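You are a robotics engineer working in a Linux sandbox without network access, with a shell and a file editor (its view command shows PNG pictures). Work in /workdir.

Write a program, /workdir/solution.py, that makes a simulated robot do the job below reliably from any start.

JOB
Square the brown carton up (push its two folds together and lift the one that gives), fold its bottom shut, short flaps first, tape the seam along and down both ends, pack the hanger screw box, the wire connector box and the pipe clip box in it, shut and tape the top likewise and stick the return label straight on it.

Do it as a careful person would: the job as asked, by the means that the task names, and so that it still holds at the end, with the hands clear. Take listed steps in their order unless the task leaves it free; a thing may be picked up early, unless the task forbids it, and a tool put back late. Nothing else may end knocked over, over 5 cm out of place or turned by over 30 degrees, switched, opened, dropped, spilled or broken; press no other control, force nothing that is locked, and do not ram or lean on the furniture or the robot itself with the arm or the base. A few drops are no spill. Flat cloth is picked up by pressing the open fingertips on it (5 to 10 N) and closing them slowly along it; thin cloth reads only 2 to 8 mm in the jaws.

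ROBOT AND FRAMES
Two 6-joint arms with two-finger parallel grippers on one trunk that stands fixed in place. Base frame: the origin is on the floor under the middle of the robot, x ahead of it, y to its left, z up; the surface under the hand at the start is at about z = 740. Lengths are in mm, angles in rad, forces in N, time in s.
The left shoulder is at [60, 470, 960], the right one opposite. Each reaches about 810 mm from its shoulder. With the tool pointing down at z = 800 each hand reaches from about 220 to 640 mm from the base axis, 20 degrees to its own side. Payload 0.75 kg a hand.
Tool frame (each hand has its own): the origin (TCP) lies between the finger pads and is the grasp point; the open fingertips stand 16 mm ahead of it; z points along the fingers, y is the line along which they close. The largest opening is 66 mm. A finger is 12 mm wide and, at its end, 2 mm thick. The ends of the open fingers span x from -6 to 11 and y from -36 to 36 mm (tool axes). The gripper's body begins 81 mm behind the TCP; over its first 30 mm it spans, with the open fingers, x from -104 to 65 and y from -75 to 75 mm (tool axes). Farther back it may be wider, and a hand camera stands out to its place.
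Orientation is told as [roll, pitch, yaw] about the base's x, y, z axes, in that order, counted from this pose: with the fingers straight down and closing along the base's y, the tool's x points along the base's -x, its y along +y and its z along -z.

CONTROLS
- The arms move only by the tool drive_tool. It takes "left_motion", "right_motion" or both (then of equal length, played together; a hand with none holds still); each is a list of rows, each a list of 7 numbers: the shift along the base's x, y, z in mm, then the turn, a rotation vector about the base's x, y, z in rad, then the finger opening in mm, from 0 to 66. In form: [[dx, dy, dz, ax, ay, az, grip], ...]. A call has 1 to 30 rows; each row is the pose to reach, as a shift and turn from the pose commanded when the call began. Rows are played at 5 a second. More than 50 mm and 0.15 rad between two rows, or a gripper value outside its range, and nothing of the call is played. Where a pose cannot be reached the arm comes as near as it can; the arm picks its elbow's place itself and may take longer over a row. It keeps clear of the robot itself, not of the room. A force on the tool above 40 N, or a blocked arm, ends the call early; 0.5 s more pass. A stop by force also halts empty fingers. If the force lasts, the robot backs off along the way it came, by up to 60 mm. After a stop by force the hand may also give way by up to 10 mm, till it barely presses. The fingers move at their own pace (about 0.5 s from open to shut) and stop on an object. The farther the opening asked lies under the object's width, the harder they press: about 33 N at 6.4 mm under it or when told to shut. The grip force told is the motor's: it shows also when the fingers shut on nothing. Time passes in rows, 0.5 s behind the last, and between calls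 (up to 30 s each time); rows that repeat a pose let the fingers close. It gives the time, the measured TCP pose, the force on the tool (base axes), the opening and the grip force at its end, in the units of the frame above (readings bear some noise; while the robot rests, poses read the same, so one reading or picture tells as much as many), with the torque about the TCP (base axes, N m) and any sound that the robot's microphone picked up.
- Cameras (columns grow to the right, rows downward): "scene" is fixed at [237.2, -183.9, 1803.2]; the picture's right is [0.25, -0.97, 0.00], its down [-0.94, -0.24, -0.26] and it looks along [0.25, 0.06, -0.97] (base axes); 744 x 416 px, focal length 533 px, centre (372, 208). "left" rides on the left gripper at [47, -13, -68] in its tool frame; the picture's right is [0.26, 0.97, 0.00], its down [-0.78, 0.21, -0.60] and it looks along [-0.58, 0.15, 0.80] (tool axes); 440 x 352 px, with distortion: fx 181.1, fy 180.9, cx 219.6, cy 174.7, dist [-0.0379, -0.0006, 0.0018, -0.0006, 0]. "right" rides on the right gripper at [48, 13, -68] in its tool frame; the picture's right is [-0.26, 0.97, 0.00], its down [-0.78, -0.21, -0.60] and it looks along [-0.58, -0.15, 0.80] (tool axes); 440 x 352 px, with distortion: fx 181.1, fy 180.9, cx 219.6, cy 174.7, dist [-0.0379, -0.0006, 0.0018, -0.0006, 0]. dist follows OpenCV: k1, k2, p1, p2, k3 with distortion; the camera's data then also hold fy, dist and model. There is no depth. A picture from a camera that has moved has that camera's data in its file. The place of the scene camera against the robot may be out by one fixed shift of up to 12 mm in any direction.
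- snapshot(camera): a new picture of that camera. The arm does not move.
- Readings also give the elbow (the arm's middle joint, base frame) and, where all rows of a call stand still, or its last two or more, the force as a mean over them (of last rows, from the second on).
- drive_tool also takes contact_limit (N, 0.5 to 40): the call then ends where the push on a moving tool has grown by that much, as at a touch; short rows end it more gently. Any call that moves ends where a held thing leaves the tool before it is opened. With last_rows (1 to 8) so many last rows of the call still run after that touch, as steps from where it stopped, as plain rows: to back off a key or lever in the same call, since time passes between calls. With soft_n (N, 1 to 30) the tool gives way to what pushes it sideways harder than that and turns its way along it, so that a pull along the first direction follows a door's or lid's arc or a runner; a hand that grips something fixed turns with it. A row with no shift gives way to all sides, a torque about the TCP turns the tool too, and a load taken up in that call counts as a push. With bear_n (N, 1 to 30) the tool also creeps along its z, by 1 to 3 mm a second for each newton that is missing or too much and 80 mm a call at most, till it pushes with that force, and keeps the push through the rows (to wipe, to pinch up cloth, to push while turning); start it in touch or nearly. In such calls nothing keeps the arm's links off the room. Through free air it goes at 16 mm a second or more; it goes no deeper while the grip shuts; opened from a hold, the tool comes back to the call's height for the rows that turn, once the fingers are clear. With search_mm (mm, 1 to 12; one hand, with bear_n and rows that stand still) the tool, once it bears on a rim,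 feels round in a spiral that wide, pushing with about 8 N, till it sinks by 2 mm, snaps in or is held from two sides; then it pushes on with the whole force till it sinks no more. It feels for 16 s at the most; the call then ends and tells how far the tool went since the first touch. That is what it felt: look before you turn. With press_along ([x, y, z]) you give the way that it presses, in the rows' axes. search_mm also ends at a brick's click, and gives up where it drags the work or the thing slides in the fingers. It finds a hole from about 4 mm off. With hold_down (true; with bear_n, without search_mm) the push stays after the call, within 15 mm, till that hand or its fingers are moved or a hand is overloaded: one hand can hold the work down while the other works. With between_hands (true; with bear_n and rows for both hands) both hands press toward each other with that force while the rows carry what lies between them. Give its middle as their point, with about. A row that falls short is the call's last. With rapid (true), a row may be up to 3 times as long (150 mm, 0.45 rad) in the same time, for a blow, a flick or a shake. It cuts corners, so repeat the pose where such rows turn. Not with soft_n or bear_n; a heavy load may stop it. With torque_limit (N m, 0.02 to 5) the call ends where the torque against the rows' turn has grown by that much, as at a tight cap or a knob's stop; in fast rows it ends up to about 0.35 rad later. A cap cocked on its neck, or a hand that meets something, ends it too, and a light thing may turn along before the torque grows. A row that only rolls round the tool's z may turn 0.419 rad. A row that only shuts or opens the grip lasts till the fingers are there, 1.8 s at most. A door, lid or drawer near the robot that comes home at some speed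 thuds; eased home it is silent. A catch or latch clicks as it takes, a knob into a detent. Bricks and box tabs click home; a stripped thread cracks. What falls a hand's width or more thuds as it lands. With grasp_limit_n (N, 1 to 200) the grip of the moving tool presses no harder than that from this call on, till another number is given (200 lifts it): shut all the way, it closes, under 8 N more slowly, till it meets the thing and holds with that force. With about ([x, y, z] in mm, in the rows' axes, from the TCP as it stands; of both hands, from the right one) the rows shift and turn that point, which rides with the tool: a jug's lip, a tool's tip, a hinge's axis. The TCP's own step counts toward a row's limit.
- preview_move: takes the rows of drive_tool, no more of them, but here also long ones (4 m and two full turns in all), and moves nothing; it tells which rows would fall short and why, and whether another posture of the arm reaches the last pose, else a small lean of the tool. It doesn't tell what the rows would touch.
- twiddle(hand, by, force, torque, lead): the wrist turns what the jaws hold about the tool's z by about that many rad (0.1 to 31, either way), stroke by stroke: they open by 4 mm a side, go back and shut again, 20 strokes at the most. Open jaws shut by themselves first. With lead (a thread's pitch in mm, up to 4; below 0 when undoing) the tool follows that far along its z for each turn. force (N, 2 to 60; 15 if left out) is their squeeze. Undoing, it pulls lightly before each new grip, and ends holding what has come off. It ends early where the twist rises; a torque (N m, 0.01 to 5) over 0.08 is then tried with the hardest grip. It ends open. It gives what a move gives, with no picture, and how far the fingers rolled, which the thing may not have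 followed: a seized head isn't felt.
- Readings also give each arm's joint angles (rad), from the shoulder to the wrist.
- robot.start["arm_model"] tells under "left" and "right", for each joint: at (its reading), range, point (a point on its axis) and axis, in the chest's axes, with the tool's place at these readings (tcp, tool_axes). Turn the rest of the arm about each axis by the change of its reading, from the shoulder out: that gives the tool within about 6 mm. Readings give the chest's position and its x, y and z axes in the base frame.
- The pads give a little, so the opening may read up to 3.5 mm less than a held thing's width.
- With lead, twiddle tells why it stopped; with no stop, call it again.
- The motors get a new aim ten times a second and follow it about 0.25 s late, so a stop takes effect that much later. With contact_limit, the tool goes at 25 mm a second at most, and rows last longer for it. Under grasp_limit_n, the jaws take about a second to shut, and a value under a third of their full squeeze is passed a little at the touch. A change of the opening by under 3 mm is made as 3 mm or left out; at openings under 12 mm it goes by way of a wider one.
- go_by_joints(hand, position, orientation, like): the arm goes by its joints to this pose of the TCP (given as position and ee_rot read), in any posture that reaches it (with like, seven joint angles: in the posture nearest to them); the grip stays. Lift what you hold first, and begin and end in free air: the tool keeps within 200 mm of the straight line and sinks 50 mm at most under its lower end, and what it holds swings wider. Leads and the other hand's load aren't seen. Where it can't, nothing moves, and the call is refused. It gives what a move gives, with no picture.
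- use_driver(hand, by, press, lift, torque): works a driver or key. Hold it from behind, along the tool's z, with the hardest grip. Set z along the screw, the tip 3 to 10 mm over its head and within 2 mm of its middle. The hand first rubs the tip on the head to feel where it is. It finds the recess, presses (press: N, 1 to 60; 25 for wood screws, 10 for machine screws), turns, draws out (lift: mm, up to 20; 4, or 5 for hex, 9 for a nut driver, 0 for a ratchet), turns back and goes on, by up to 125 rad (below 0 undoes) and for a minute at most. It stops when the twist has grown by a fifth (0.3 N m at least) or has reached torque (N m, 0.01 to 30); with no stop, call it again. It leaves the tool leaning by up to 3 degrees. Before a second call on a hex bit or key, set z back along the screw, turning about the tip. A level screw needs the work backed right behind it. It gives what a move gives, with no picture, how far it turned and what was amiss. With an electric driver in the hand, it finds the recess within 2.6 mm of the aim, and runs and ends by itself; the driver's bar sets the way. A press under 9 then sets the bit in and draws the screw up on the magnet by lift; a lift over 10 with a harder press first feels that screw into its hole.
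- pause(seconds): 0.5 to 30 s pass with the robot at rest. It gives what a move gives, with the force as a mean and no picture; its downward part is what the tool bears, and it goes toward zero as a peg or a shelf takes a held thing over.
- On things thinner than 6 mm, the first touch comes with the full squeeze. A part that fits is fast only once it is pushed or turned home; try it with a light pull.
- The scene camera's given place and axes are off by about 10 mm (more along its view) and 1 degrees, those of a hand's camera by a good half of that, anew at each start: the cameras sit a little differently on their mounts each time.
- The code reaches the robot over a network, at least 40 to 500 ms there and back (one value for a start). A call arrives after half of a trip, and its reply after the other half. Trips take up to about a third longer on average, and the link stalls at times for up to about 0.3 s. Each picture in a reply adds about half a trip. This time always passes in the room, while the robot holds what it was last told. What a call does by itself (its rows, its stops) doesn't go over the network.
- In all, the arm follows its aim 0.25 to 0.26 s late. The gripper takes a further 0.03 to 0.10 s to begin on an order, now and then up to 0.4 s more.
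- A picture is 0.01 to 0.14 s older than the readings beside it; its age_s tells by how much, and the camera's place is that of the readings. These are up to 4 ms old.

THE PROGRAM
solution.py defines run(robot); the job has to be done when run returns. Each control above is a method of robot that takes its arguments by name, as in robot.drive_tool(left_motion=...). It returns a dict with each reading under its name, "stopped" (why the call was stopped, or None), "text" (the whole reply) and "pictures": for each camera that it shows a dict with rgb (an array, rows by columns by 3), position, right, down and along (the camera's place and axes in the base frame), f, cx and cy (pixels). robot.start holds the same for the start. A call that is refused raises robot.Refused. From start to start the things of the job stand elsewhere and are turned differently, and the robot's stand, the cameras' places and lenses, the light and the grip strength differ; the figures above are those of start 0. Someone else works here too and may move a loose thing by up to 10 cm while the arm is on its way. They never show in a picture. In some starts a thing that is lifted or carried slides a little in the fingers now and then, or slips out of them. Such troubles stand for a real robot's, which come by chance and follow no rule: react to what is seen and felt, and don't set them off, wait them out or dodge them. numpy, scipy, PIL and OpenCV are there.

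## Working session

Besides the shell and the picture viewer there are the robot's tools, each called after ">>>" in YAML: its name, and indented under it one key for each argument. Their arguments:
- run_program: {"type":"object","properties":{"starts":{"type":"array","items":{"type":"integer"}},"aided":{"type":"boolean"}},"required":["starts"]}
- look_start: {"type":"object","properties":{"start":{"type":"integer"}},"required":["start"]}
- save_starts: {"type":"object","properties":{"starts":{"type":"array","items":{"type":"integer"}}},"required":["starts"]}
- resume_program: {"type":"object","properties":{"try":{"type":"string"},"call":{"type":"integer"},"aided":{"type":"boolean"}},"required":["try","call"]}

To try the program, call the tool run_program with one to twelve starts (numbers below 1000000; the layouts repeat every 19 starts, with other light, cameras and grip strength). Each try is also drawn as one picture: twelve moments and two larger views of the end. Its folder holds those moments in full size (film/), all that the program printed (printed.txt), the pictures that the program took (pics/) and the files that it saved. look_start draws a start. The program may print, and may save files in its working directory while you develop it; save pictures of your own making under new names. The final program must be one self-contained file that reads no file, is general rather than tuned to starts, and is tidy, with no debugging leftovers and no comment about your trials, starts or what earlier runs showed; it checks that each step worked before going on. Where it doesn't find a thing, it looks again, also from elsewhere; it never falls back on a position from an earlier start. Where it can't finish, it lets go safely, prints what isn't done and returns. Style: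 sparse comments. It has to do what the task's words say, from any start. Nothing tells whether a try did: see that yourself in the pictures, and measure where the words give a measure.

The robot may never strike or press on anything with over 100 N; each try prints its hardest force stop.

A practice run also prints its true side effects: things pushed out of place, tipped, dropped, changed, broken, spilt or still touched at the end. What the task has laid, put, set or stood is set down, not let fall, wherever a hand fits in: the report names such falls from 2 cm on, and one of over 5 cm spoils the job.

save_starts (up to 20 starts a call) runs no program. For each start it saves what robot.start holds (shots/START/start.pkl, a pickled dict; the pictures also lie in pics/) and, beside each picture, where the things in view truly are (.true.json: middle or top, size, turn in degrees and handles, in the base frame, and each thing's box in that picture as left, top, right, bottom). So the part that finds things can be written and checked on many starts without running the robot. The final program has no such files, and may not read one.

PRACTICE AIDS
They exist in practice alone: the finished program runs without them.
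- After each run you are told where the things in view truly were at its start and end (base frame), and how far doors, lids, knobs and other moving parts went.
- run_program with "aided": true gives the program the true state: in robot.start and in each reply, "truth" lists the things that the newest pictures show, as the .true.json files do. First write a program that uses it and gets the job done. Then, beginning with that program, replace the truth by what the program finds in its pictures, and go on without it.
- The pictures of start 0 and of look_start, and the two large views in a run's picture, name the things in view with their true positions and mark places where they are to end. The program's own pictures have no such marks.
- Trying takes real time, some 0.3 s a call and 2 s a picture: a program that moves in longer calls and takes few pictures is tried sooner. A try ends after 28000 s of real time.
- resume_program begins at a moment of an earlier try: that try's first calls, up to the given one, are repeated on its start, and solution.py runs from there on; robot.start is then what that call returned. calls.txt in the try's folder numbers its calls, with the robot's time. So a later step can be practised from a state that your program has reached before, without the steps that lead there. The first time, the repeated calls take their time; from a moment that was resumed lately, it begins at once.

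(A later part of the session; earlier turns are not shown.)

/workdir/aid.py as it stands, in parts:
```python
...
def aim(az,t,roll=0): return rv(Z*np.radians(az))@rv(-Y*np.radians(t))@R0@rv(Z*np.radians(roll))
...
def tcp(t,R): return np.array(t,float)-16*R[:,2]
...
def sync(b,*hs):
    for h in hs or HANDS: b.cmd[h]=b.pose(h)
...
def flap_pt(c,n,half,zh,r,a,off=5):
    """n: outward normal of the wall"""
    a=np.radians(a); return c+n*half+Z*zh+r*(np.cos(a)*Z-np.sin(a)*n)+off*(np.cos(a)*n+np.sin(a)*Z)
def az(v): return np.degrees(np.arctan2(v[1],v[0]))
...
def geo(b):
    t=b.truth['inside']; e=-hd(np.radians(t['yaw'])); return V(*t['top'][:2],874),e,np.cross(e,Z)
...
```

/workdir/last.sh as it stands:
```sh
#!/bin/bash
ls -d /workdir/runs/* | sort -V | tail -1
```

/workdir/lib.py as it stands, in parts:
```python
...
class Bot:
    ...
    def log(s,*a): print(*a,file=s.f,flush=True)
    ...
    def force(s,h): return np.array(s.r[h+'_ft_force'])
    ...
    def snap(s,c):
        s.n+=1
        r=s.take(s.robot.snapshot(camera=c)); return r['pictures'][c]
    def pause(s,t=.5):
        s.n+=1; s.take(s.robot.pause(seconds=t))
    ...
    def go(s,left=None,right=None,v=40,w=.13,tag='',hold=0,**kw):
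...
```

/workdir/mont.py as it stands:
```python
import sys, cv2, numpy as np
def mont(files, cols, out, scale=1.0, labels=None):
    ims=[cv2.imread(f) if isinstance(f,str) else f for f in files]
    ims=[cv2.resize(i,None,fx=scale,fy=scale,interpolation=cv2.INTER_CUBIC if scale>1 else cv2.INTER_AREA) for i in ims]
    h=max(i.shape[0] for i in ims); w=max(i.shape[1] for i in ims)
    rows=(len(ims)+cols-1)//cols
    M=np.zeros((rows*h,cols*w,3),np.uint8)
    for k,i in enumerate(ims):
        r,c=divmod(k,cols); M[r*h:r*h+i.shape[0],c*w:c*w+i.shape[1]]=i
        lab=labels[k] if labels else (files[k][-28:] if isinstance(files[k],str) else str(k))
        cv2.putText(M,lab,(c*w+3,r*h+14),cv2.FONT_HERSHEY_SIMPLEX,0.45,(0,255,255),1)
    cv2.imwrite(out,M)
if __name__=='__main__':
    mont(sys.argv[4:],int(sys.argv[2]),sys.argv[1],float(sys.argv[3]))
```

```bash
cd /workdir; cat runs/029_start5/log.txt | cut -c1-130 | tail -42; cat runs/030_start5/calls.txt | tail -22 | paste -sd' '; head -20 runs/030_start5/log.txt | cut -c1-120
```

```text
   seen ['left wall', 'right wall', 'back wall']
#87  L p [408 127 971] e [0.3  1.56 1.87] lag [ 9 16 16] F [ 8 -5 -6] g 66.0 0
#87  R p [ 393 -306 1010] e [-1.24  1.55 -2.83] lag [ -1 -12   1] F [ 0  1 -6] g 66.0 0
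#88 jump L p [402  72 974] e [-0.05 -0.45 -1.63] lag [ 2 -3 22] F [ 0  0 -4] g 66.0 0
#89 jump R p [ 372 -256  981] e [ 0.05 -0.45  1.46] lag [ 3  3 15] F [ 1  0 -5] g 66.0 0
#90  L p [412 -12 944] e [ 0.01 -0.47 -1.63] lag [-17 -11  -4] F [ 0  5 10] g 65.8 0
#90  R p [ 390 -167  943] e [-0.01 -0.47  1.48] lag [-6  6 -2] F [ 2 -1  8] g 66.0 0
   90 in=[389.0, -104.0, 919.0]/-94 W=[92.1] B(lrfb)= 93 92 0 0 T= -4 1 - 2 bw [467.0, -223.0, 876.0]
#92  L p [414 -16 940] e [ 0.09 -0.53 -1.69] lag [-17   3 -38] F [ 9 -7 30] g 66.0 0
#92  R p [ 381 -166  904] e [-0.   -0.47  1.51] lag [ 2 -5 -1] F [1 2 6] g 66.0 0
   130 in=[389.0, -104.0, 919.0]/-94 W=[92.1] B(lrfb)= 101 128 0 3 T= -4 1 1 2 bw [468.0, -224.0, 876.0]
#94  L p [397 -15 947] e [-0.02 -0.46 -1.65] lag [-1 -3 13] F [-3  4 -1] g 66.0 0
#94  R p [ 378 -165  944] e [ 0.03 -0.45  1.48] lag [ 5 -1 16] F [ 0  1 -6] g 66.0 0
   70 in=[389.0, -104.0, 919.0]/-94 W=[87.7] B(lrfb)= 89 92 0 2 T= -1 1 1 1 bw [465.0, -228.0, 876.0]
#95  L p [ 396  -18 1040] e [-0.02 -0.46 -1.65] lag [ 0  0 10] F [-12  15  -6] g 66.0 0
#95  R p [ 383 -165 1031] e [ 0.03 -0.44  1.47] lag [ 0 -1 19] F [ 0  1 -6] g 66.0 0
    in=[384.0, -100.0, 919.0]/-92 W=[87.8] B(lrfb)= 54 80 0 1 T= -1 1 - 1 bw [465.0, -229.0, 876.0]
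    in=[384.0, -100.0, 919.0]/-92 W=[87.8] B(lrfb)= 54 80 0 1 T= -1 1 - 1 bw [465.0, -229.0, 876.0]
    ('le', [390.0, 19.0, 874.0]) ('ri', [380.0, -224.0, 874.0]) ('ba', [471.0, -109.0, 877.0]) ('br', [298.0, -96.0, 872.0]) ax [-
   seen ['left wall', 'right wall', 'back wall']
#98  L p [242 -35 998] e [-0.01 -0.59 -1.61] lag [ 1 -3  6] F [ 3 -6  3] g 66.0 0
#98  R p [ 524 -188 1001] e [ 0.01 -0.6   1.53] lag [2 1 3] F [2 1 4] g 66.0 0
#100  L p [275 -50 997] e [-0.04 -0.61 -1.62] lag [36 10 -9] F [-21  25  12] g 63.4 0
#100  R p [ 488 -220  989] e [-0.02 -0.6   1.46] lag [-29  35  -1] F [25 -5 12] g 63.6 0
   45 in=[382.0, -129.0, 919.0]/-108 W=[90.6] B(lrfb)= 54 69 5 3 T= - 2 -11 0 bw [427.0, -268.0, 876.0]
#102  L p [272 -54 997] e [-0.04 -0.63 -1.64] lag [0 0 0] F [ 0 -1 -1] g 65.6 0
#102  R p [ 487 -227  990] e [-0.04 -0.61  1.45] lag [0 0 0] F [-11  -4  -3] g 66.0 0
   !! stopped in row 4 (left hand): the force on the tool passed its limit at 40 N (the readings are  
   90 in=[379.0, -136.0, 919.0]/-109 W=[90.6] B(lrfb)= 54 69 5 3 T= - 1 -8 -1 bw [422.0, -275.0, 876.0]
    ('le', [420.0, -20.0, 874.0]) ('ri', [340.0, -250.0, 874.0]) ('ba', [463.0, -163.0, 876.0]) ('br', [298.0, -107.0, 873.0]) ax 
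84 160.6 s drive_tool 85 162.6 s drive_tool 86 162.7 s snapshot 87 164.2 s drive_tool 88 166.6 s go_by_joints 89 168.9 s go_by_joints 90 172.3 s drive_tool 91 175.1 s drive_tool 92 178.0 s drive_tool 93 180.8 s drive_tool 94 183.6 s drive_tool 95 214.2 s pause 96 215.1 s drive_tool 97 217.9 s drive_tool 98 248.5 s pause 99 249.3 s drive_tool 100 252.7 s drive_tool 101 254.3 s drive_tool 102 255.5 s drive_tool 103 255.6 s snapshot 104 256.9 s drive_tool 105 260.5 s drive_tool
   seen ['left wall', 'right wall', 'back wall']
#87  L p [407 127 971] e [0.3  1.56 1.86] lag [ 9 16 16] F [ 8 -5 -6] g 66.0 0
#87  R p [ 393 -306 1010] e [-1.24  1.55 -2.83] lag [ -1 -12   0] F [-1  1 -6] g 66.0 0
#88 jump L p [402  73 974] e [-0.05 -0.44 -1.63] lag [ 2 -3 22] F [ 1  0 -4] g 66.0 0
#89 jump R p [ 372 -256  981] e [ 0.04 -0.45  1.46] lag [ 4  3 15] F [ 1  0 -5] g 66.0 0
   95 -> 97.7 96.1 92.1
   20 -> 51.4 49.7 88.9
   95 -> 101.4 98.1 88.6
   20 -> 54.8 53.0 87.9
   95 -> 101.5 98.2 88.5
   95 -> 107.5 101.7 88.5
   20 -> 64.3 60.7 87.9
   20 -> 64.3 60.7 87.9
#100  L p [380 -20 922] e [-0.01 -0.47 -1.66] lag [4 2 0] F [ 1 -4  5] g 66.0 0
#100  R p [ 380 -164  924] e [-0.01 -0.47  1.5 ] lag [ 0 -1 -2] F [2 2 8] g 66.0 0
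   110 -> 117.8 110.8 87.6
#101  L p [403  -2 901] e [-0.   -0.17 -1.65] lag [-19 -12   4] F [10 -3  7] g 66.0 0
#101  R p [ 395 -190  904] e [ 0.   -0.17  1.44] lag [-15  21   2] F [  4 -12   5] g 66.0 0
   130 -> 160.5 150.0 87.2
#102  L p [394   2 889] e [ 0.   -0.16 -1.67] lag [-9 -6  6] F [ 12 -11   7] g 66.0 0
```

```bash
cd /workdir; cat > exp.py <<'E'
from aid import *
def run(robot):
    b=Bot(robot); b.n=99; sync(b); b.grip=dict(left=66,right=66); b.snap('scene')
    c,e,f=geo(b); S=dict(left=1,right=-1)
    R={h:aim(az(-S[h]*e),12) for h in HANDS}
    O=dict(left=-f*12,right=-f*3)
    def ang(t): T=b.truth; b.log('  ',t,'->',T['left bottom flap']['now'],T['right bottom flap']['now'],T['left wall']['now'],b.r['clock'],b.force('left').round(),b.force('right').round())
    def arc(a0,a1,r=50):
        b.go(**{h:[(tcp(flap_pt(c+O[h],S[h]*e,120,47,r,a),R[h]),R[h]) for a in np.linspace(a0,a1,int(abs(a1-a0)/7)+1)] for h in HANDS}); ang(a1)
    b.show=lambda *a:None
    arc(20,100); arc(100,108); arc(108,20)
    for n in (1,2,4,8):
        arc(20,100); arc(100,108)
        for i in range(n): b.pause(30)
        ang('held'); arc(108,20); b.pause(10); ang('rest')
E
```

```text
(no output)
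```

>>> resume_program:
  try: "030_start5"
  call: 99
  aided: true

```text
start 5: the program ran to its end; ended at 788 s after 35 calls; force stops 1, the hardest at 40 N; side effects: none; picture: runs/042_start5/film.png
truly, at the start (base frame, mm): hanger screw box middle [398.0, 162.0, 760.0], turned 84.0 degrees; brown carton inside top [475.0, -165.0, 828.0], turned -90.0 degrees; wire connector box middle [503.0, 227.0, 760.0], turned -74.0 degrees; pipe clip box middle [512.0, 92.0, 758.0], turned 139.0 degrees; return label middle [620.0, 80.0, 815.0], turned -90.0 degrees; brown carton left bottom flap middle [430.0, -130.0, 749.0], turned to 0.0 degrees (shut 90.0, open 0.0); brown carton front bottom flap middle [426.0, -165.0, 742.0], turned to 0.0 degrees (shut 90.0, open 0.0); brown carton left wall middle [520.0, -130.0, 749.0], turned to 2.0 degrees (shut 90.0, open 0.0); brown carton back bottom flap middle [426.0, -335.0, 752.0], turned to 0.0 degrees (shut 90.0, open 0.0); brown carton back wall middle [520.0, -335.0, 752.0], turned to 178.0 degrees (shut 90.0, open 0.0); brown carton left top flap middle [610.0, -130.0, 749.0], turned to 0.0 degrees (shut 90.0, open 0.0); brown carton front top flap middle [614.0, -165.0, 742.0], turned to 0.0 degrees (shut 90.0, open 0.0); label feeder middle [646.0, 80.0, 777.0], turned -90.0 degrees; brown carton back top flap middle [614.0, -335.0, 752.0], turned to 0.0 degrees (shut 90.0, open 0.0)
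truly, at the end (base frame, mm): brown carton middle [298.0, -90.0, 872.0], turned -94.0 degrees; hanger screw box middle [400.0, 419.0, 760.0], turned 0.0 degrees; wire connector box middle [527.0, 419.0, 760.0], turned 0.0 degrees; pipe clip box middle [638.0, 399.0, 758.0], turned 179.0 degrees; return label middle [620.0, 80.0, 815.0], turned -90.0 degrees; brown carton left bottom flap middle [388.0, -15.0, 940.0], turned to 64.3 degrees (shut 90.0, open 0.0); brown carton right bottom flap middle [378.0, -182.0, 942.0], turned to 60.7 degrees (shut 90.0, open 0.0); brown carton left wall middle [393.0, 24.0, 874.0], turned to 88.6 degrees (shut 90.0, open 0.0); brown carton right wall middle [376.0, -219.0, 874.0], turned to 88.6 degrees (shut 90.0, open 0.0); brown carton front bottom flap middle [295.0, -90.0, 966.0], turned to -0.4 degrees (shut 90.0, open 0.0); brown carton back bottom flap middle [468.0, -106.0, 970.0], turned to 1.4 degrees (shut 90.0, open 0.0); brown carton back wall middle [471.0, -106.0, 877.0], turned to 91.4 degrees (shut 90.0, open 0.0); brown carton right top flap middle [379.0, -219.0, 784.0], turned to 0.2 degrees (shut 90.0, open 0.0); brown carton front top flap middle [302.0, -90.0, 778.0], turned to 0.9 degrees (shut 90.0, open 0.0); brown carton back top flap middle [473.0, -106.0, 783.0], turned to 1.0 degrees (shut 90.0, open 0.0); label feeder middle [646.0, 80.0, 777.0], turned -90.0 degrees
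truly, parts that move: brown carton left bottom flap turns from 90 (shut) to 0 (open) degrees: 0 at the start, 0 to 107.5 on the way, 64.3 at the end; brown carton front bottom flap turns from 90 (shut) to 0 (open) degrees: 0 at the start, -0.4 to 0 on the way, -0.4 at the end; brown carton left wall turns from 90 (shut) to 0 (open) degrees: 2 at the start, 2 to 135 on the way, 88.6 at the end; brown carton back bottom flap turns from 90 (shut) to 0 (open) degrees: 0 at the start, -0.6 to 1.7 on the way, 1.4 at the end; brown carton back wall turns from 90 (shut) to 0 (open) degrees: 178 at the start, 45 to 178 on the way, 91.4 at the end; brown carton left top flap turns from 90 (shut) to 0 (open) degrees: 0 at the start, -5.8 to 4.7 on the way, 0.7 at the end; brown carton front top flap turns from 90 (shut) to 0 (open) degrees: 0 at the start, 0 to 1.9 on the way, 0.9 at the end; brown carton back top flap turns from 90 (shut) to 0 (open) degrees: 0 at the start, -0.4 to 3.5 on the way, 1 at the end
```

```bash
cd /workdir; cat $(./last.sh)/log.txt
```

```text
   100 -> 85.7 85.6 87.7 252.7 [ 7.  0. 10.] [  1. -10.   8.]
   108 -> 90.3 87.4 87.8 253.8 [ 9. -4. 12.] [ 2. -8. 16.]
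   20 -> 64.3 60.7 88.1 257.0 [ 13. -17.   3.] [10.  7. -1.]
   100 -> 87.1 85.8 88.0 260.0 [ 9. -4. 10.] [ 3. -8. 10.]
   108 -> 91.3 87.3 88.0 261.0 [ 9. -4. 13.] [ 3. -7. 17.]
   held -> 91.8 87.4 88.0 291.6 [2. 5. 8.] [ -0. -10.  14.]
   20 -> 64.3 60.7 88.3 294.9 [ 13. -17.   4.] [10.  7.  0.]
   rest -> 64.3 60.7 88.3 305.5 [  8. -11.   1.] [ 6.  4. -1.]
   100 -> 84.4 84.7 88.2 308.5 [3. 6. 8.] [ 2. -9.  8.]
   108 -> 91.4 87.6 88.3 309.6 [10. -4. 11.] [ 4. -6. 17.]
   held -> 91.9 87.9 88.3 370.8 [1. 6. 7.] [  1. -10.  14.]
   20 -> 64.3 60.7 88.5 374.0 [ 13. -17.   4.] [10.  8.  0.]
   rest -> 64.3 60.7 88.5 384.6 [  8. -11.   0.] [ 6.  5. -1.]
   100 -> 85.0 85.4 88.4 387.6 [6. 2. 9.] [ 2. -8.  8.]
   108 -> 89.4 87.2 88.5 388.8 [ 7. -1. 12.] [ 4. -6. 17.]
   held -> 90.4 87.4 88.5 511.2 [1. 8. 7.] [  0. -10.  13.]
   20 -> 64.3 60.7 88.8 514.4 [ 13. -17.   4.] [11.  8. -0.]
   rest -> 64.3 60.7 88.8 525.0 [  7. -10.   2.] [ 7.  4. -1.]
   100 -> 85.9 85.6 88.6 528.1 [ 8. -3. 10.] [ 3. -7.  9.]
   108 -> 91.4 87.3 88.5 529.1 [ 9. -5. 10.] [ 4. -5. 16.]
   held -> 91.5 87.3 88.6 774.0 [1. 7. 7.] [ 1. -8. 13.]
   20 -> 64.3 60.7 88.6 777.2 [ 12. -18.   4.] [ 9.  7. -1.]
   rest -> 64.3 60.7 88.6 787.9 [  9. -11.   2.] [ 7.  5. -1.]
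```

```bash
cd /workdir; ls; wc -l lib.py aid.py exp.py; cat lib.py
```

```text
__pycache__
aid.py
exp.py
fitc.py
fitk.py
last.sh
lg.sh
lib.py
lk.py
maps.py
mont.py
pics
runs
shots
solution.py
start0
tr.py
v
  152 lib.py
  134 aid.py
   15 exp.py
  301 total
import numpy as np, json, pickle, cv2, os
from scipy.spatial.transform import Rotation as Rot
np.set_printoptions(precision=2, suppress=True, linewidth=200)
R0=np.diag([-1.,1,-1]); HANDS=('left','right')
V=lambda *a: np.array(a,float)
X,Y,Z=np.eye(3)
def unit(v): v=np.asarray(v,float); return v/np.linalg.norm(v)
def rv(a): return Rot.from_rotvec(np.array(a,float)).as_matrix()
def rlog(R): return Rot.from_matrix(R).as_rotvec()
def rpy(r,p,y): return Rot.from_euler('xyz',[r,p,y]).as_matrix()@R0
def erot(R): return Rot.from_matrix(R@R0).as_euler('xyz')
def frame(z,x=None,y=None):
    z=unit(z)
    if y is None:
        x=unit(x-z*np.dot(x,z)); y=np.cross(z,x)
    else:
        y=unit(y-z*np.dot(y,z)); x=np.cross(y,z)
    return np.stack([x,y,z],1)
def hd(a): return V(np.cos(a),np.sin(a),0)
LIM=np.array([[-3.054,3.054],[-1.815,1.2217],[.035,3.1067],[-3.054,3.054],[-1.8326,2.199],[-3.054,3.054]])
LU=np.hypot(300,60); AU=np.arctan2(60,300)
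MIR=np.diag([1.,-1,1])
def ik(h,p,R,flip=False):
    if h=='left': p=MIR@p; R=MIR@R@MIR
    w=p-199.7*R[:,2]-V(60,-470,960)
    q1=np.arctan2(w[1],w[0]); r=np.hypot(w[0],w[1]); d=np.hypot(r,w[2])
    if d>LU+300-.01: return None
    a=np.arctan2(r,w[2])
    u=a-np.arccos((d*d+LU*LU-9e4)/(2*d*LU)); f=a+np.arccos((d*d+9e4-LU*LU)/(600*d))
    q2=u-AU; q3=f-q2
    M=(rv(Z*q1)@rv(Y*f)).T@R
    q5=np.arccos(np.clip(M[2,2],-1,1)); q4=np.arctan2(M[1,2],M[0,2]); q6=np.arctan2(M[2,1],-M[2,0])
    q=V(q1,q2,q3,q4,q5,q6)
    if flip: q[3]-=np.pi*np.sign(q4); q[4]=-q5; q[5]-=np.pi*np.sign(q6)
    return q
def margin(h,p,R):
    q=ik(h,p,R)
    return -9 if q is None else float(np.min(np.minimum(q-LIM[:,0],LIM[:,1]-q)))
class Bot:
    def __init__(s,robot):
        s.robot=robot; s.r=robot.start; s.f=open('log.txt','a'); s.truth={}; s.n=0; s.rec=[]
        s.take(s.r)
        s.cmd={h:s.pose(h) for h in HANDS}; s.grip={h:66. if s.r[h+'_gripper_force']<3 and s.r[h+'_opening']>60 else (0. if s.r[h+'_gripper_force']>3 else s.r[h+'_opening']) for h in HANDS}
    def log(s,*a): print(*a,file=s.f,flush=True)
    def take(s,r):
        if 'left_position' in r: s.r=r
        if 'truth' in r:
            for t in r['truth']: s.truth[t['name'].replace('brown carton ','')]=t
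            s.seen=[t['name'].replace('brown carton ','') for t in r['truth']]
        return r
    def pose(s,h): return np.array(s.r[h+'_position']), rpy(*s.r[h+'_ee_rot'])
    def force(s,h): return np.array(s.r[h+'_ft_force'])
    def q(s,h): return np.array(s.r[h+'_joint angles'])[[0,1,3,4,5,6]]
    KN=('clock','stopped','text','pictures','truth','chest position','chest axes')
    def show(s,tag,hands):
        r=s.r
        for h in hands:
            p,R=s.pose(h)
            s.log(f"#{s.n} {tag} {h[0].upper()} p",p.round().astype(int),'e',np.array(r[h+'_ee_rot']),'lag',(s.cmd[h][0]-p).round().astype(int),'F',s.force(h).round().astype(int),'g',r[h+'_opening'],round(r[h+'_gripper_force']))
        ex={k:v for k,v in r.items() if k not in s.KN and not k.startswith(('left_','right_')) and 'joints allow' not in k and 'stop' not in k}
        if r['stopped'] or ex: s.log('   !!',(r['stopped'] or '')[:95],ex or '')
    def snap(s,c):
        s.n+=1
        r=s.take(s.robot.snapshot(camera=c)); return r['pictures'][c]
    def pause(s,t=.5):
        s.n+=1; s.take(s.robot.pause(seconds=t))
    def play(s,paths,tag='',**kw):
        n=max(len(v) for v in paths.values())
        paths={h:list(v)+[v[-1]]*(n-len(v)) for h,v in paths.items()}
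        for i in range(0,n,30):
            args={}
            for h,v in paths.items():
                p0,Ra=s.cmd[h]
                args[h+'_motion']=[[float(x) for x in (*(p-p0),*rlog(R@Ra.T),g)] for p,R,g in v[i:i+30]]
            s.n+=1
            r=s.take(s.robot.drive_tool(**args,**kw))
            bad=r['stopped'] or any('out of reach' in k for k in r)
            for h,v in paths.items():
                p,R,g=v[i:i+30][-1]
                if r['stopped'] and 'as far along' in r['stopped']:
                    way=np.array([s.cmd[h][0]]+[x[0] for x in v[i:i+30]]); q=s.pose(h)[0]
                    t=np.linspace(0,len(way)-1,20*len(way)); W=np.stack([np.interp(t,range(len(way)),way[:,a]) for a in range(3)],1)
                    j=np.argmin(np.linalg.norm(W-q,axis=1)); s.cmd[h]=(W[j],v[i+max(0,int(round(t[j]))-1)][1])
                elif bad or 'soft_n' in kw: s.cmd[h]=s.pose(h)
                elif 'bear_n' in kw:
                    d=unit(kw.get('press_along',R[:,2])); s.cmd[h]=(p+d*((s.pose(h)[0]-p)@d),R)
                else: s.cmd[h]=(p,R)
                s.grip[h]=g
            for h in paths: s.rec.append((s.n,h,bool(bad) or 'bear_n' in kw,s.cmd[h],s.pose(h),s.q(h),s.force(h),np.array(r[h+'_ft_torque'])))
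            pickle.dump(s.rec,open('rec.pkl','wb'))
            if bad or i+30>=n: s.show(tag,paths)
            if bad: return False
        return True
    def go(s,left=None,right=None,v=40,w=.13,tag='',hold=0,**kw):
        ways={h:(x if isinstance(x,list) else [x]) for h,x in (('left',left),('right',right)) if x is not None}
        m=max(len(x) for x in ways.values())
        cur={h:(*s.cmd[h],s.grip[h]) for h in ways}; out={h:[] for h in ways}
        for k in range(m):
            nxt={}
            for h,x in ways.items():
                t=list(x[k]) if k<len(x) else [None]*3
                t+=[None]*(3-len(t)); nxt[h]=tuple(c if a is None else a for a,c in zip(t,cur[h]))
            n=max(1,*[int(np.ceil(max(np.linalg.norm(nxt[h][0]-cur[h][0])/v,np.linalg.norm(rlog(nxt[h][1]@cur[h][1].T))/w))) for h in ways])
            for h in ways:
                a=rlog(nxt[h][1]@cur[h][1].T)
                out[h]+=[(cur[h][0]+(nxt[h][0]-cur[h][0])*j/n,rv(a*j/n)@cur[h][1],nxt[h][2]) for j in range(1,n+1)]
            cur=nxt
        for h in out: out[h]+=[out[h][-1]]*hold
        return s.play(out,tag,**kw)
    def mv(s,h,p=None,R=None,g=None,**kw): return s.go(**{h:(None if p is None else np.array(p,float),R,g)},**kw)
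    def by(s,h,d,**kw): return s.mv(h,s.cmd[h][0]+np.array(d,float),**kw)
    def jump(s,h,p,R,like=None):
        s.n+=1
        kw={} if like is None else dict(like=[float(x) for x in np.insert(like,2,0)])
        s.take(s.robot.go_by_joints(hand=h,position=[float(x) for x in p],orientation=[float(x) for x in erot(R)],**kw))
        s.cmd[h]=(np.array(p,float),R); s.show('jump',[h])
    def save(s): pickle.dump((s.cmd,s.grip,s.truth,s.n),open(f'state{s.n}.pkl','wb'))
    def load(s,run,n):
        s.cmd,s.grip,s.truth,s.n=pickle.load(open(f'/workdir/runs/{run}/state{n}.pkl','rb'))
    def angles(s,tag=''):
        s.log('   ang',tag,' '.join(f"{''.join(w[0] for w in k.split()[:-1])}{'W' if 'wall' in k else ''}={s.truth[k]['now']:.0f}" for k in sorted(s.seen) if 'now' in s.truth[k]))
def project(c,P):
    d=np.asarray(P,float)-c['position']
    z=d@c['along']; x=(d@c['right'])/z; y=(d@c['down'])/z
    if 'dist' in c:
        k1,k2,p1,p2,k3=c['dist']; r2=np.minimum(x*x+y*y,5); k=1+k1*r2+k2*r2*r2+k3*r2**3
        x,y=x*k+2*p1*x*y+p2*(r2+2*x*x),y*k+p1*(r2+2*y*y)+2*p2*x*y
    return np.stack([np.where(z>0,c['cx']+c['f']*x,-1e3),np.where(z>0,c['cy']+c.get('fy',c['f'])*y,-1e3)],-1)
def ray(c,uv):
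    uv=np.asarray(uv,float)
    n=(uv-[c['cx'],c['cy']])/[c['f'],c.get('fy',c['f'])]
    if 'dist' in c:
        n=cv2.undistortPointsIter(n.reshape(-1,1,2),np.eye(3),np.array(c['dist'],float),None,None,(3,30,1e-9)).reshape(uv.shape)
    return n[...,:1]*c['right']+n[...,1:]*c['down']+c['along']
def onz(c,uv,z):
    d=ray(c,uv); return c['position']+d*((z-c['position'][2])/d[...,2:])
def topview(c,z,x0=100,x1=900,y0=-950,y1=550,mm=2):
    xs=np.arange(x1,x0,-mm); ys=np.arange(y1,y0,-mm)
    P=np.stack([*np.meshgrid(xs,ys,indexing='ij'),np.full((len(xs),len(ys)),z)],-1)
    uv=project(c,P).astype(np.float32)
    return cv2.remap(c['rgb'],uv[...,0],uv[...,1],cv2.INTER_CUBIC)
def loadpic(f):
    c={k:(np.array(v) if isinstance(v,list) else v) for k,v in json.load(open(f[:-4]+'.json')).items()}
    c['rgb']=cv2.imread(f)[...,::-1].copy(); return c
def fk(q):
    """right-arm chain; returns TCP, R, and the joints' (axis, point)"""
    p=V(60,-470,960); R=np.eye(3); J=[]
    for a,off,k in zip((Z,Y,Y,Z,Y,Z),(V(0,0,0),V(60,0,300),V(0,0,300),V(0,0,0),V(0,0,0),V(0,0,199.7)),q):
        J.append((R@a,p)); R=R@rv(a*k); p=p+R@off
    return p,R,J
def jac(q):
    p,R,J=fk(q); return np.array([[*np.cross(a,p-o)/1000,*a] for a,o in J]).T
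```

```bash
cd /workdir; cat aid.py; cat exp.py; cat lk.py last.sh lg.sh
```

```text
from lib import *
SH={'left':V(60,470,960),'right':V(60,-470,960)}
HOME={'left':(V(300,420,1050),rpy(0,0,0)),'right':(V(300,-480,1050),rpy(0,0,0))}
def settle(b,h,p,R=None,n=2,tol=1.5):
    for _ in range(n):
        q,Q=b.pose(h); e=p-q
        if np.linalg.norm(e)<tol: break
        b.mv(h,b.cmd[h][0]+e, None if R is None else R@Q.T@b.cmd[h][1])
def grasp_pose(h,c,yaw):
    best=None
    for k in (0,1):
        for t in np.radians([0,10,-10,20,-20,30,-30]):
          for u in np.radians([0,5,-5,10,-10]):
            R=rv(Z*(yaw+k*np.pi))@rv(Y*t)@rv(X*u)@R0
            m=min(margin(h,c+V(0,0,z),R) for z in (0,80))
            q=ik(h,c,R)
            if m>.15:
                s=abs(t)+3*abs(u)+.1*abs(q[5])
                if best is None or s<best[0]: best=(s,R)
    return best
def move_box(b,h,name,to,toyaw):
    t=b.truth[name]; c=V(*t['centre']); c[2]=768; yaw=np.radians(t['yaw'])
    s,R=grasp_pose(h,c,yaw)
    b.go(**{h:[(c+V(0,0,80),R,66)]}); b.mv(h,c+V(0,0,35)); settle(b,h,c+V(0,0,35),R)
    b.by(h,[0,0,-35],v=15); b.mv(h,g=0,grasp_limit_n=15,hold=4)
    b.by(h,[0,0,80])
    R2=rv(Z*((toyaw-yaw+np.pi/2)%np.pi-np.pi/2))@R
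    b.mv(h,V(*to,850),R2); b.mv(h,V(*to,770),v=15); b.mv(h,g=66,hold=2); b.by(h,[0,0,90])
def aim(az,t,roll=0): return rv(Z*np.radians(az))@rv(-Y*np.radians(t))@R0@rv(Z*np.radians(roll))
def tip(b,h): p,R=b.pose(h); return p+16*R[:,2]
def tcp(t,R): return np.array(t,float)-16*R[:,2]
def cart(b):
    t=b.truth['inside']; b.log('   inside',t['top'],t['yaw'], *[(k,b.truth[k]['centre']) for k in ('brown carton',) if k in b.seen])
def press(b,h,n=5,rows=12,d=(0,0,-1),**kw):
    b.go(**{h:(None,None,None)},hold=rows-1,bear_n=n,press_along=list(d),tag='press',**kw)
CAM={'left':(V(47,-13,-68),np.array([[.26,.97,0],[-.78,.21,-.6],[-.58,.15,.8]]).T),'right':(V(48,13,-68),np.array([[-.26,.97,0],[-.78,-.21,-.6],[-.58,-.15,.8]]).T)}
def campose(h,eye,at,up=Z):
    o,C=CAM[h]; u,_,vt=np.linalg.svd(C); C=u@vt
    R=frame(np.array(at,float)-eye,y=up)@C.T
    return np.array(eye,float)-R@o,R
def st(b,tag=''):
    T=b.truth; g=lambda k:(round(T[k]['now']) if k in b.seen else '-')
    w=[T[k]['now'] if k!='back wall' else 180-T[k]['now'] for k in ('left wall','right wall','back wall') if k in b.seen]
    b.log(f"   {tag} in={T['inside']['top']}/{T['inside']['yaw']:.0f} W={w[:1]} B(lrfb)=",*[g(s+' bottom flap') for s in ('left','right','front','back')],'T=',*[g(s+' top flap') for s in ('left','right','front','back')], 'bw',T['back wall']['pivot'] if 'back wall' in b.seen else '')
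def sync(b,*hs):
    for h in hs or HANDS: b.cmd[h]=b.pose(h)
def touch(b,h,n=4,d=(0,0,-1),tries=5,**kw):
    for i in range(tries):
        p=b.pose(h)[0]; press(b,h,n,10,d,**kw)
        if (b.pose(h)[0]-p)@unit(d)<2: return True
    return False
def gunframe(d,phi):
    phi=np.radians(phi); u=-np.cos(phi)*d-np.sin(phi)*Z; v=-np.sin(phi)*d+np.cos(phi)*Z
    return np.stack([u,v,np.cross(u,v)],1)
def gst(b,tag=''):
    t=b.truth.get('red tape gun'); p,R=b.pose('right')
    if 'red tape gun' in b.seen: b.log('   gun',tag,{k:v for k,v in t.items() if k not in('name','box','size')},'c in tool',(R.T@(V(*t['centre'])-p)).round(),'h',(R.T@(V(*t['handles'][0])-p)).round())
    ex=[k for k in b.seen if 'tape' in k and 'gun' not in k]
    for k in ex: b.log('   ',b.truth[k])
def gp(P,phi,d=-Y,off=V(5,-38,246)):
    G=gunframe(d,phi); R=np.stack([-G[:,2],G[:,1],G[:,0]],1)
    return np.array(P,float)-R@off,R
def gst(b,tag=''):
    t=b.truth.get('red tape gun'); p,R=b.pose('right')
    if 'red tape gun' in b.seen:
        c=V(*t['centre']); hh=V(*t['handles'][0])
        b.log('   gun',tag,'foot',t['foot_top_z'][0],'c',(R.T@(c-p)).round(),'h',(R.T@(hh-p)).round(),'in',b.truth['inside']['top'],b.truth['inside']['yaw'])
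    for k in b.seen:
        if 'tape' in k and 'gun' not in k: b.log('   ',b.truth[k])
def gp(P,phi,d=-Y,off=V(5,-38,246),lean=0):
    G=gunframe(d,phi); R=np.stack([-G[:,2],G[:,1],G[:,0]],1)@rv(Y*np.radians(lean))
    return np.array(P,float)-R@off,R
def cfr(b):
    """centre, long axis (right->left wall), up axis (top flaps -> bottom flaps), third axis, from truth"""
    T=b.truth; g=lambda k:V(*T[k]['centre'])
    b.log('   seen',[k for k in b.seen if 'wall' in k])
    c=(g('left wall')+g('right wall'))/2; e=unit(g('left wall')-g('right wall')); n=V(*T['left wall']['axis'])
    return c,e,unit(n),np.cross(n,e)
def carry(b,c0,steps,n=6,v=15,w=.08):
    """steps: list of (centre, rotation since start)"""
    P={h:b.cmd[h] for h in HANDS}; way={h:[] for h in HANDS}; c,Q=c0,np.eye(3)
    for c1,Q1 in steps:
        a=rlog(Q1@Q.T); m=int(max(np.linalg.norm(c1-c)/v,np.linalg.norm(a)/w))+1
        for j in range(1,m+1):
            q=rv(a*j/m)@Q
            for h in HANDS: way[h].append((c+(c1-c)*j/m+q@(P[h][0]-c0),q@P[h][1],b.grip[h]))
        c,Q=c1,Q1
    return b.play(way,'carry',bear_n=n,between_hands=True)
def walls(b):
    T=b.truth; b.log('   ',*[(k[:2],T[k]['centre']) for k in ('left wall','right wall','back wall','brown carton') if k in b.seen],'ax',T['left wall']['axis'])
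def take_gun(b):
    h='right'
    b.jump(h,V(380,-640,1000),R0); b.mv(h,g=50); b.snap('right')
    t=b.truth['red tape gun']; G=rv(Z*np.radians(t['yaw'])); u=G[:,0]
    c=V(*t['handles'][0])-7*u-2*Z; R=G@R0
    b.mv(h,c+V(0,0,50),R); settle(b,h,c+V(0,0,50),R,1); b.by(h,[0,0,-50],v=15); b.mv(h,g=0,hold=4,grasp_limit_n=200)
    b.go(right=[(c+20*u+100*Z,R),(c+70*u+200*Z,R),(c+70*u+300*Z,R)],v=20); gst(b)
    b.mv(h,grasp_limit_n=10,g=0,hold=8); gst(b); b.mv(h,grasp_limit_n=200,g=0,hold=5); gst(b)
def gunoff(b):
    t=b.truth['red tape gun']; p,R=b.pose('right'); c=R.T@(V(*t['centre'])-p); hh=R.T@(V(*t['handles'][0])-p)
    return hh+V(0,-36,225)
def flap_pt(c,n,half,zh,r,a,off=5):
    """n: outward normal of the wall"""
    a=np.radians(a); return c+n*half+Z*zh+r*(np.cos(a)*Z-np.sin(a)*n)+off*(np.cos(a)*n+np.sin(a)*Z)
def az(v): return np.degrees(np.arctan2(v[1],v[0]))
def home(b,h,p,R):
    b.jump(h,p,R)
def tang(h,p): r=(p-SH[h])*V(1,1,0); return np.cross(Z,unit(r))
def swing(h,p,R,a): Q=rv(Z*a); return SH[h]+Q@(p-SH[h]),Q@R
def waist(h,p,R): w=p-199.7*R[:,2]-SH[h]; return np.arctan2(w[1],w[0])
def track(b,ways,gain=.9,top=.2,bias=None,rep=None,**kw):
    """follow poses one call each, making up for the waist's lag"""
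    bias=bias or {h:0. for h in ways}
    for k in range(len(next(iter(ways.values())))):
        b.go(**{h:swing(h,*ways[h][k][:2],bias[h]) for h in ways},**kw)
        for h in ways:
            p=ways[h][k][0]; err=(p-b.pose(h)[0])@tang(h,p)/np.linalg.norm((p-SH[h])[:2])
            bias[h]=float(np.clip(bias[h]+gain*err,-top,top))
        if rep: rep(bias)
    return bias
def geo(b):
    t=b.truth['inside']; e=-hd(np.radians(t['yaw'])); return V(*t['top'][:2],874),e,np.cross(e,Z)
def roller(b):
    t=b.truth['red tape gun']; R=b.pose('right')[1]; h=V(*t['handles'][0]); w=V(*t['centre'])-h
    G=frame(w,y=R[:,1])@frame(V(0,19,94),y=Y).T
    return h+G@V(0,-31,230),G
def roller(b):
    t=b.truth['red tape gun']; R=b.pose('right')[1]; h=V(*t['handles'][0]); w=V(*t['centre'])-h
    G=frame(w,y=R[:,1])@frame(V(0,17,93.3),y=Y).T
    return h+G@V(0,-31,230),G
def rrep(b,cam='left'):
    if cam: b.snap(cam)
    c,e,f=geo(b); p,Q=roller(b); d=p-c; o=V(d@e,d@f,d[2])
    b.log('   roller',o.round(),'phi',round(np.degrees(np.arctan2(-Q[2,2],Q[:,2]@e))),'ax',round(np.degrees(Q[2,0])),'red tape gun' in b.seen,b.truth['inside']['top'],b.truth['inside']['yaw']); return o
from aid import *
def run(robot):
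    b=Bot(robot); b.n=99; sync(b); b.grip=dict(left=66,right=66); b.snap('scene')
    c,e,f=geo(b); S=dict(left=1,right=-1)
    R={h:aim(az(-S[h]*e),12) for h in HANDS}
    O=dict(left=-f*12,right=-f*3)
    def ang(t): T=b.truth; b.log('  ',t,'->',T['left bottom flap']['now'],T['right bottom flap']['now'],T['left wall']['now'],b.r['clock'],b.force('left').round(),b.force('right').round())
    def arc(a0,a1,r=50):
        b.go(**{h:[(tcp(flap_pt(c+O[h],S[h]*e,120,47,r,a),R[h]),R[h]) for a in np.linspace(a0,a1,int(abs(a1-a0)/7)+1)] for h in HANDS}); ang(a1)
    b.show=lambda *a:None
    arc(20,100); arc(100,108); arc(108,20)
    for n in (1,2,4,8):
        arc(20,100); arc(100,108)
        for i in range(n): b.pause(30)
        ang('held'); arc(108,20); b.pause(10); ang('rest')
import sys,glob,cv2,os
from mont import mont
# usage: lk.py cols scale [filter] [run]; hand pictures are turned upright
run=sorted(glob.glob('/workdir/runs/*'),key=lambda s:int(os.path.basename(s).split('_')[0]))[-1] if len(sys.argv)<5 else glob.glob(f'/workdir/runs/{sys.argv[4]}*')[0]
fs=sorted(glob.glob(run+'/pics/*.png'),key=lambda s:int(os.path.basename(s).split('_')[0]))
fs=[f for f in fs if not os.path.basename(f).startswith('000')]
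flt=sys.argv[3] if len(sys.argv)>3 else ''
if ':' in flt:
    c,sl=flt.split('/') if '/' in flt else ('',flt)
    fs=[f for f in fs if c in os.path.basename(f)][slice(*[int(x) if x else None for x in sl.split(':')])]
else: fs=[f for f in fs if any(k in os.path.basename(f) for k in flt.split(','))]
ims=[cv2.imread(f) for f in fs]
ims=[i if 'scene' in f else i[::-1,::-1].copy() for i,f in zip(ims,fs)]
mont(ims,int(sys.argv[1]),'/workdir/v/a.png',float(sys.argv[2]),[os.path.basename(f) for f in fs]); print(run,len(fs))
#!/bin/bash
ls -d /workdir/runs/* | sort -V | tail -1
#!/bin/bash
cat $(./last.sh)/log.txt | cut -c1-250 | sed 's/True//' | paste -sd' ' | sed 's/#/\n#/g; s/  */ /g; s/\.0\b//g'
```

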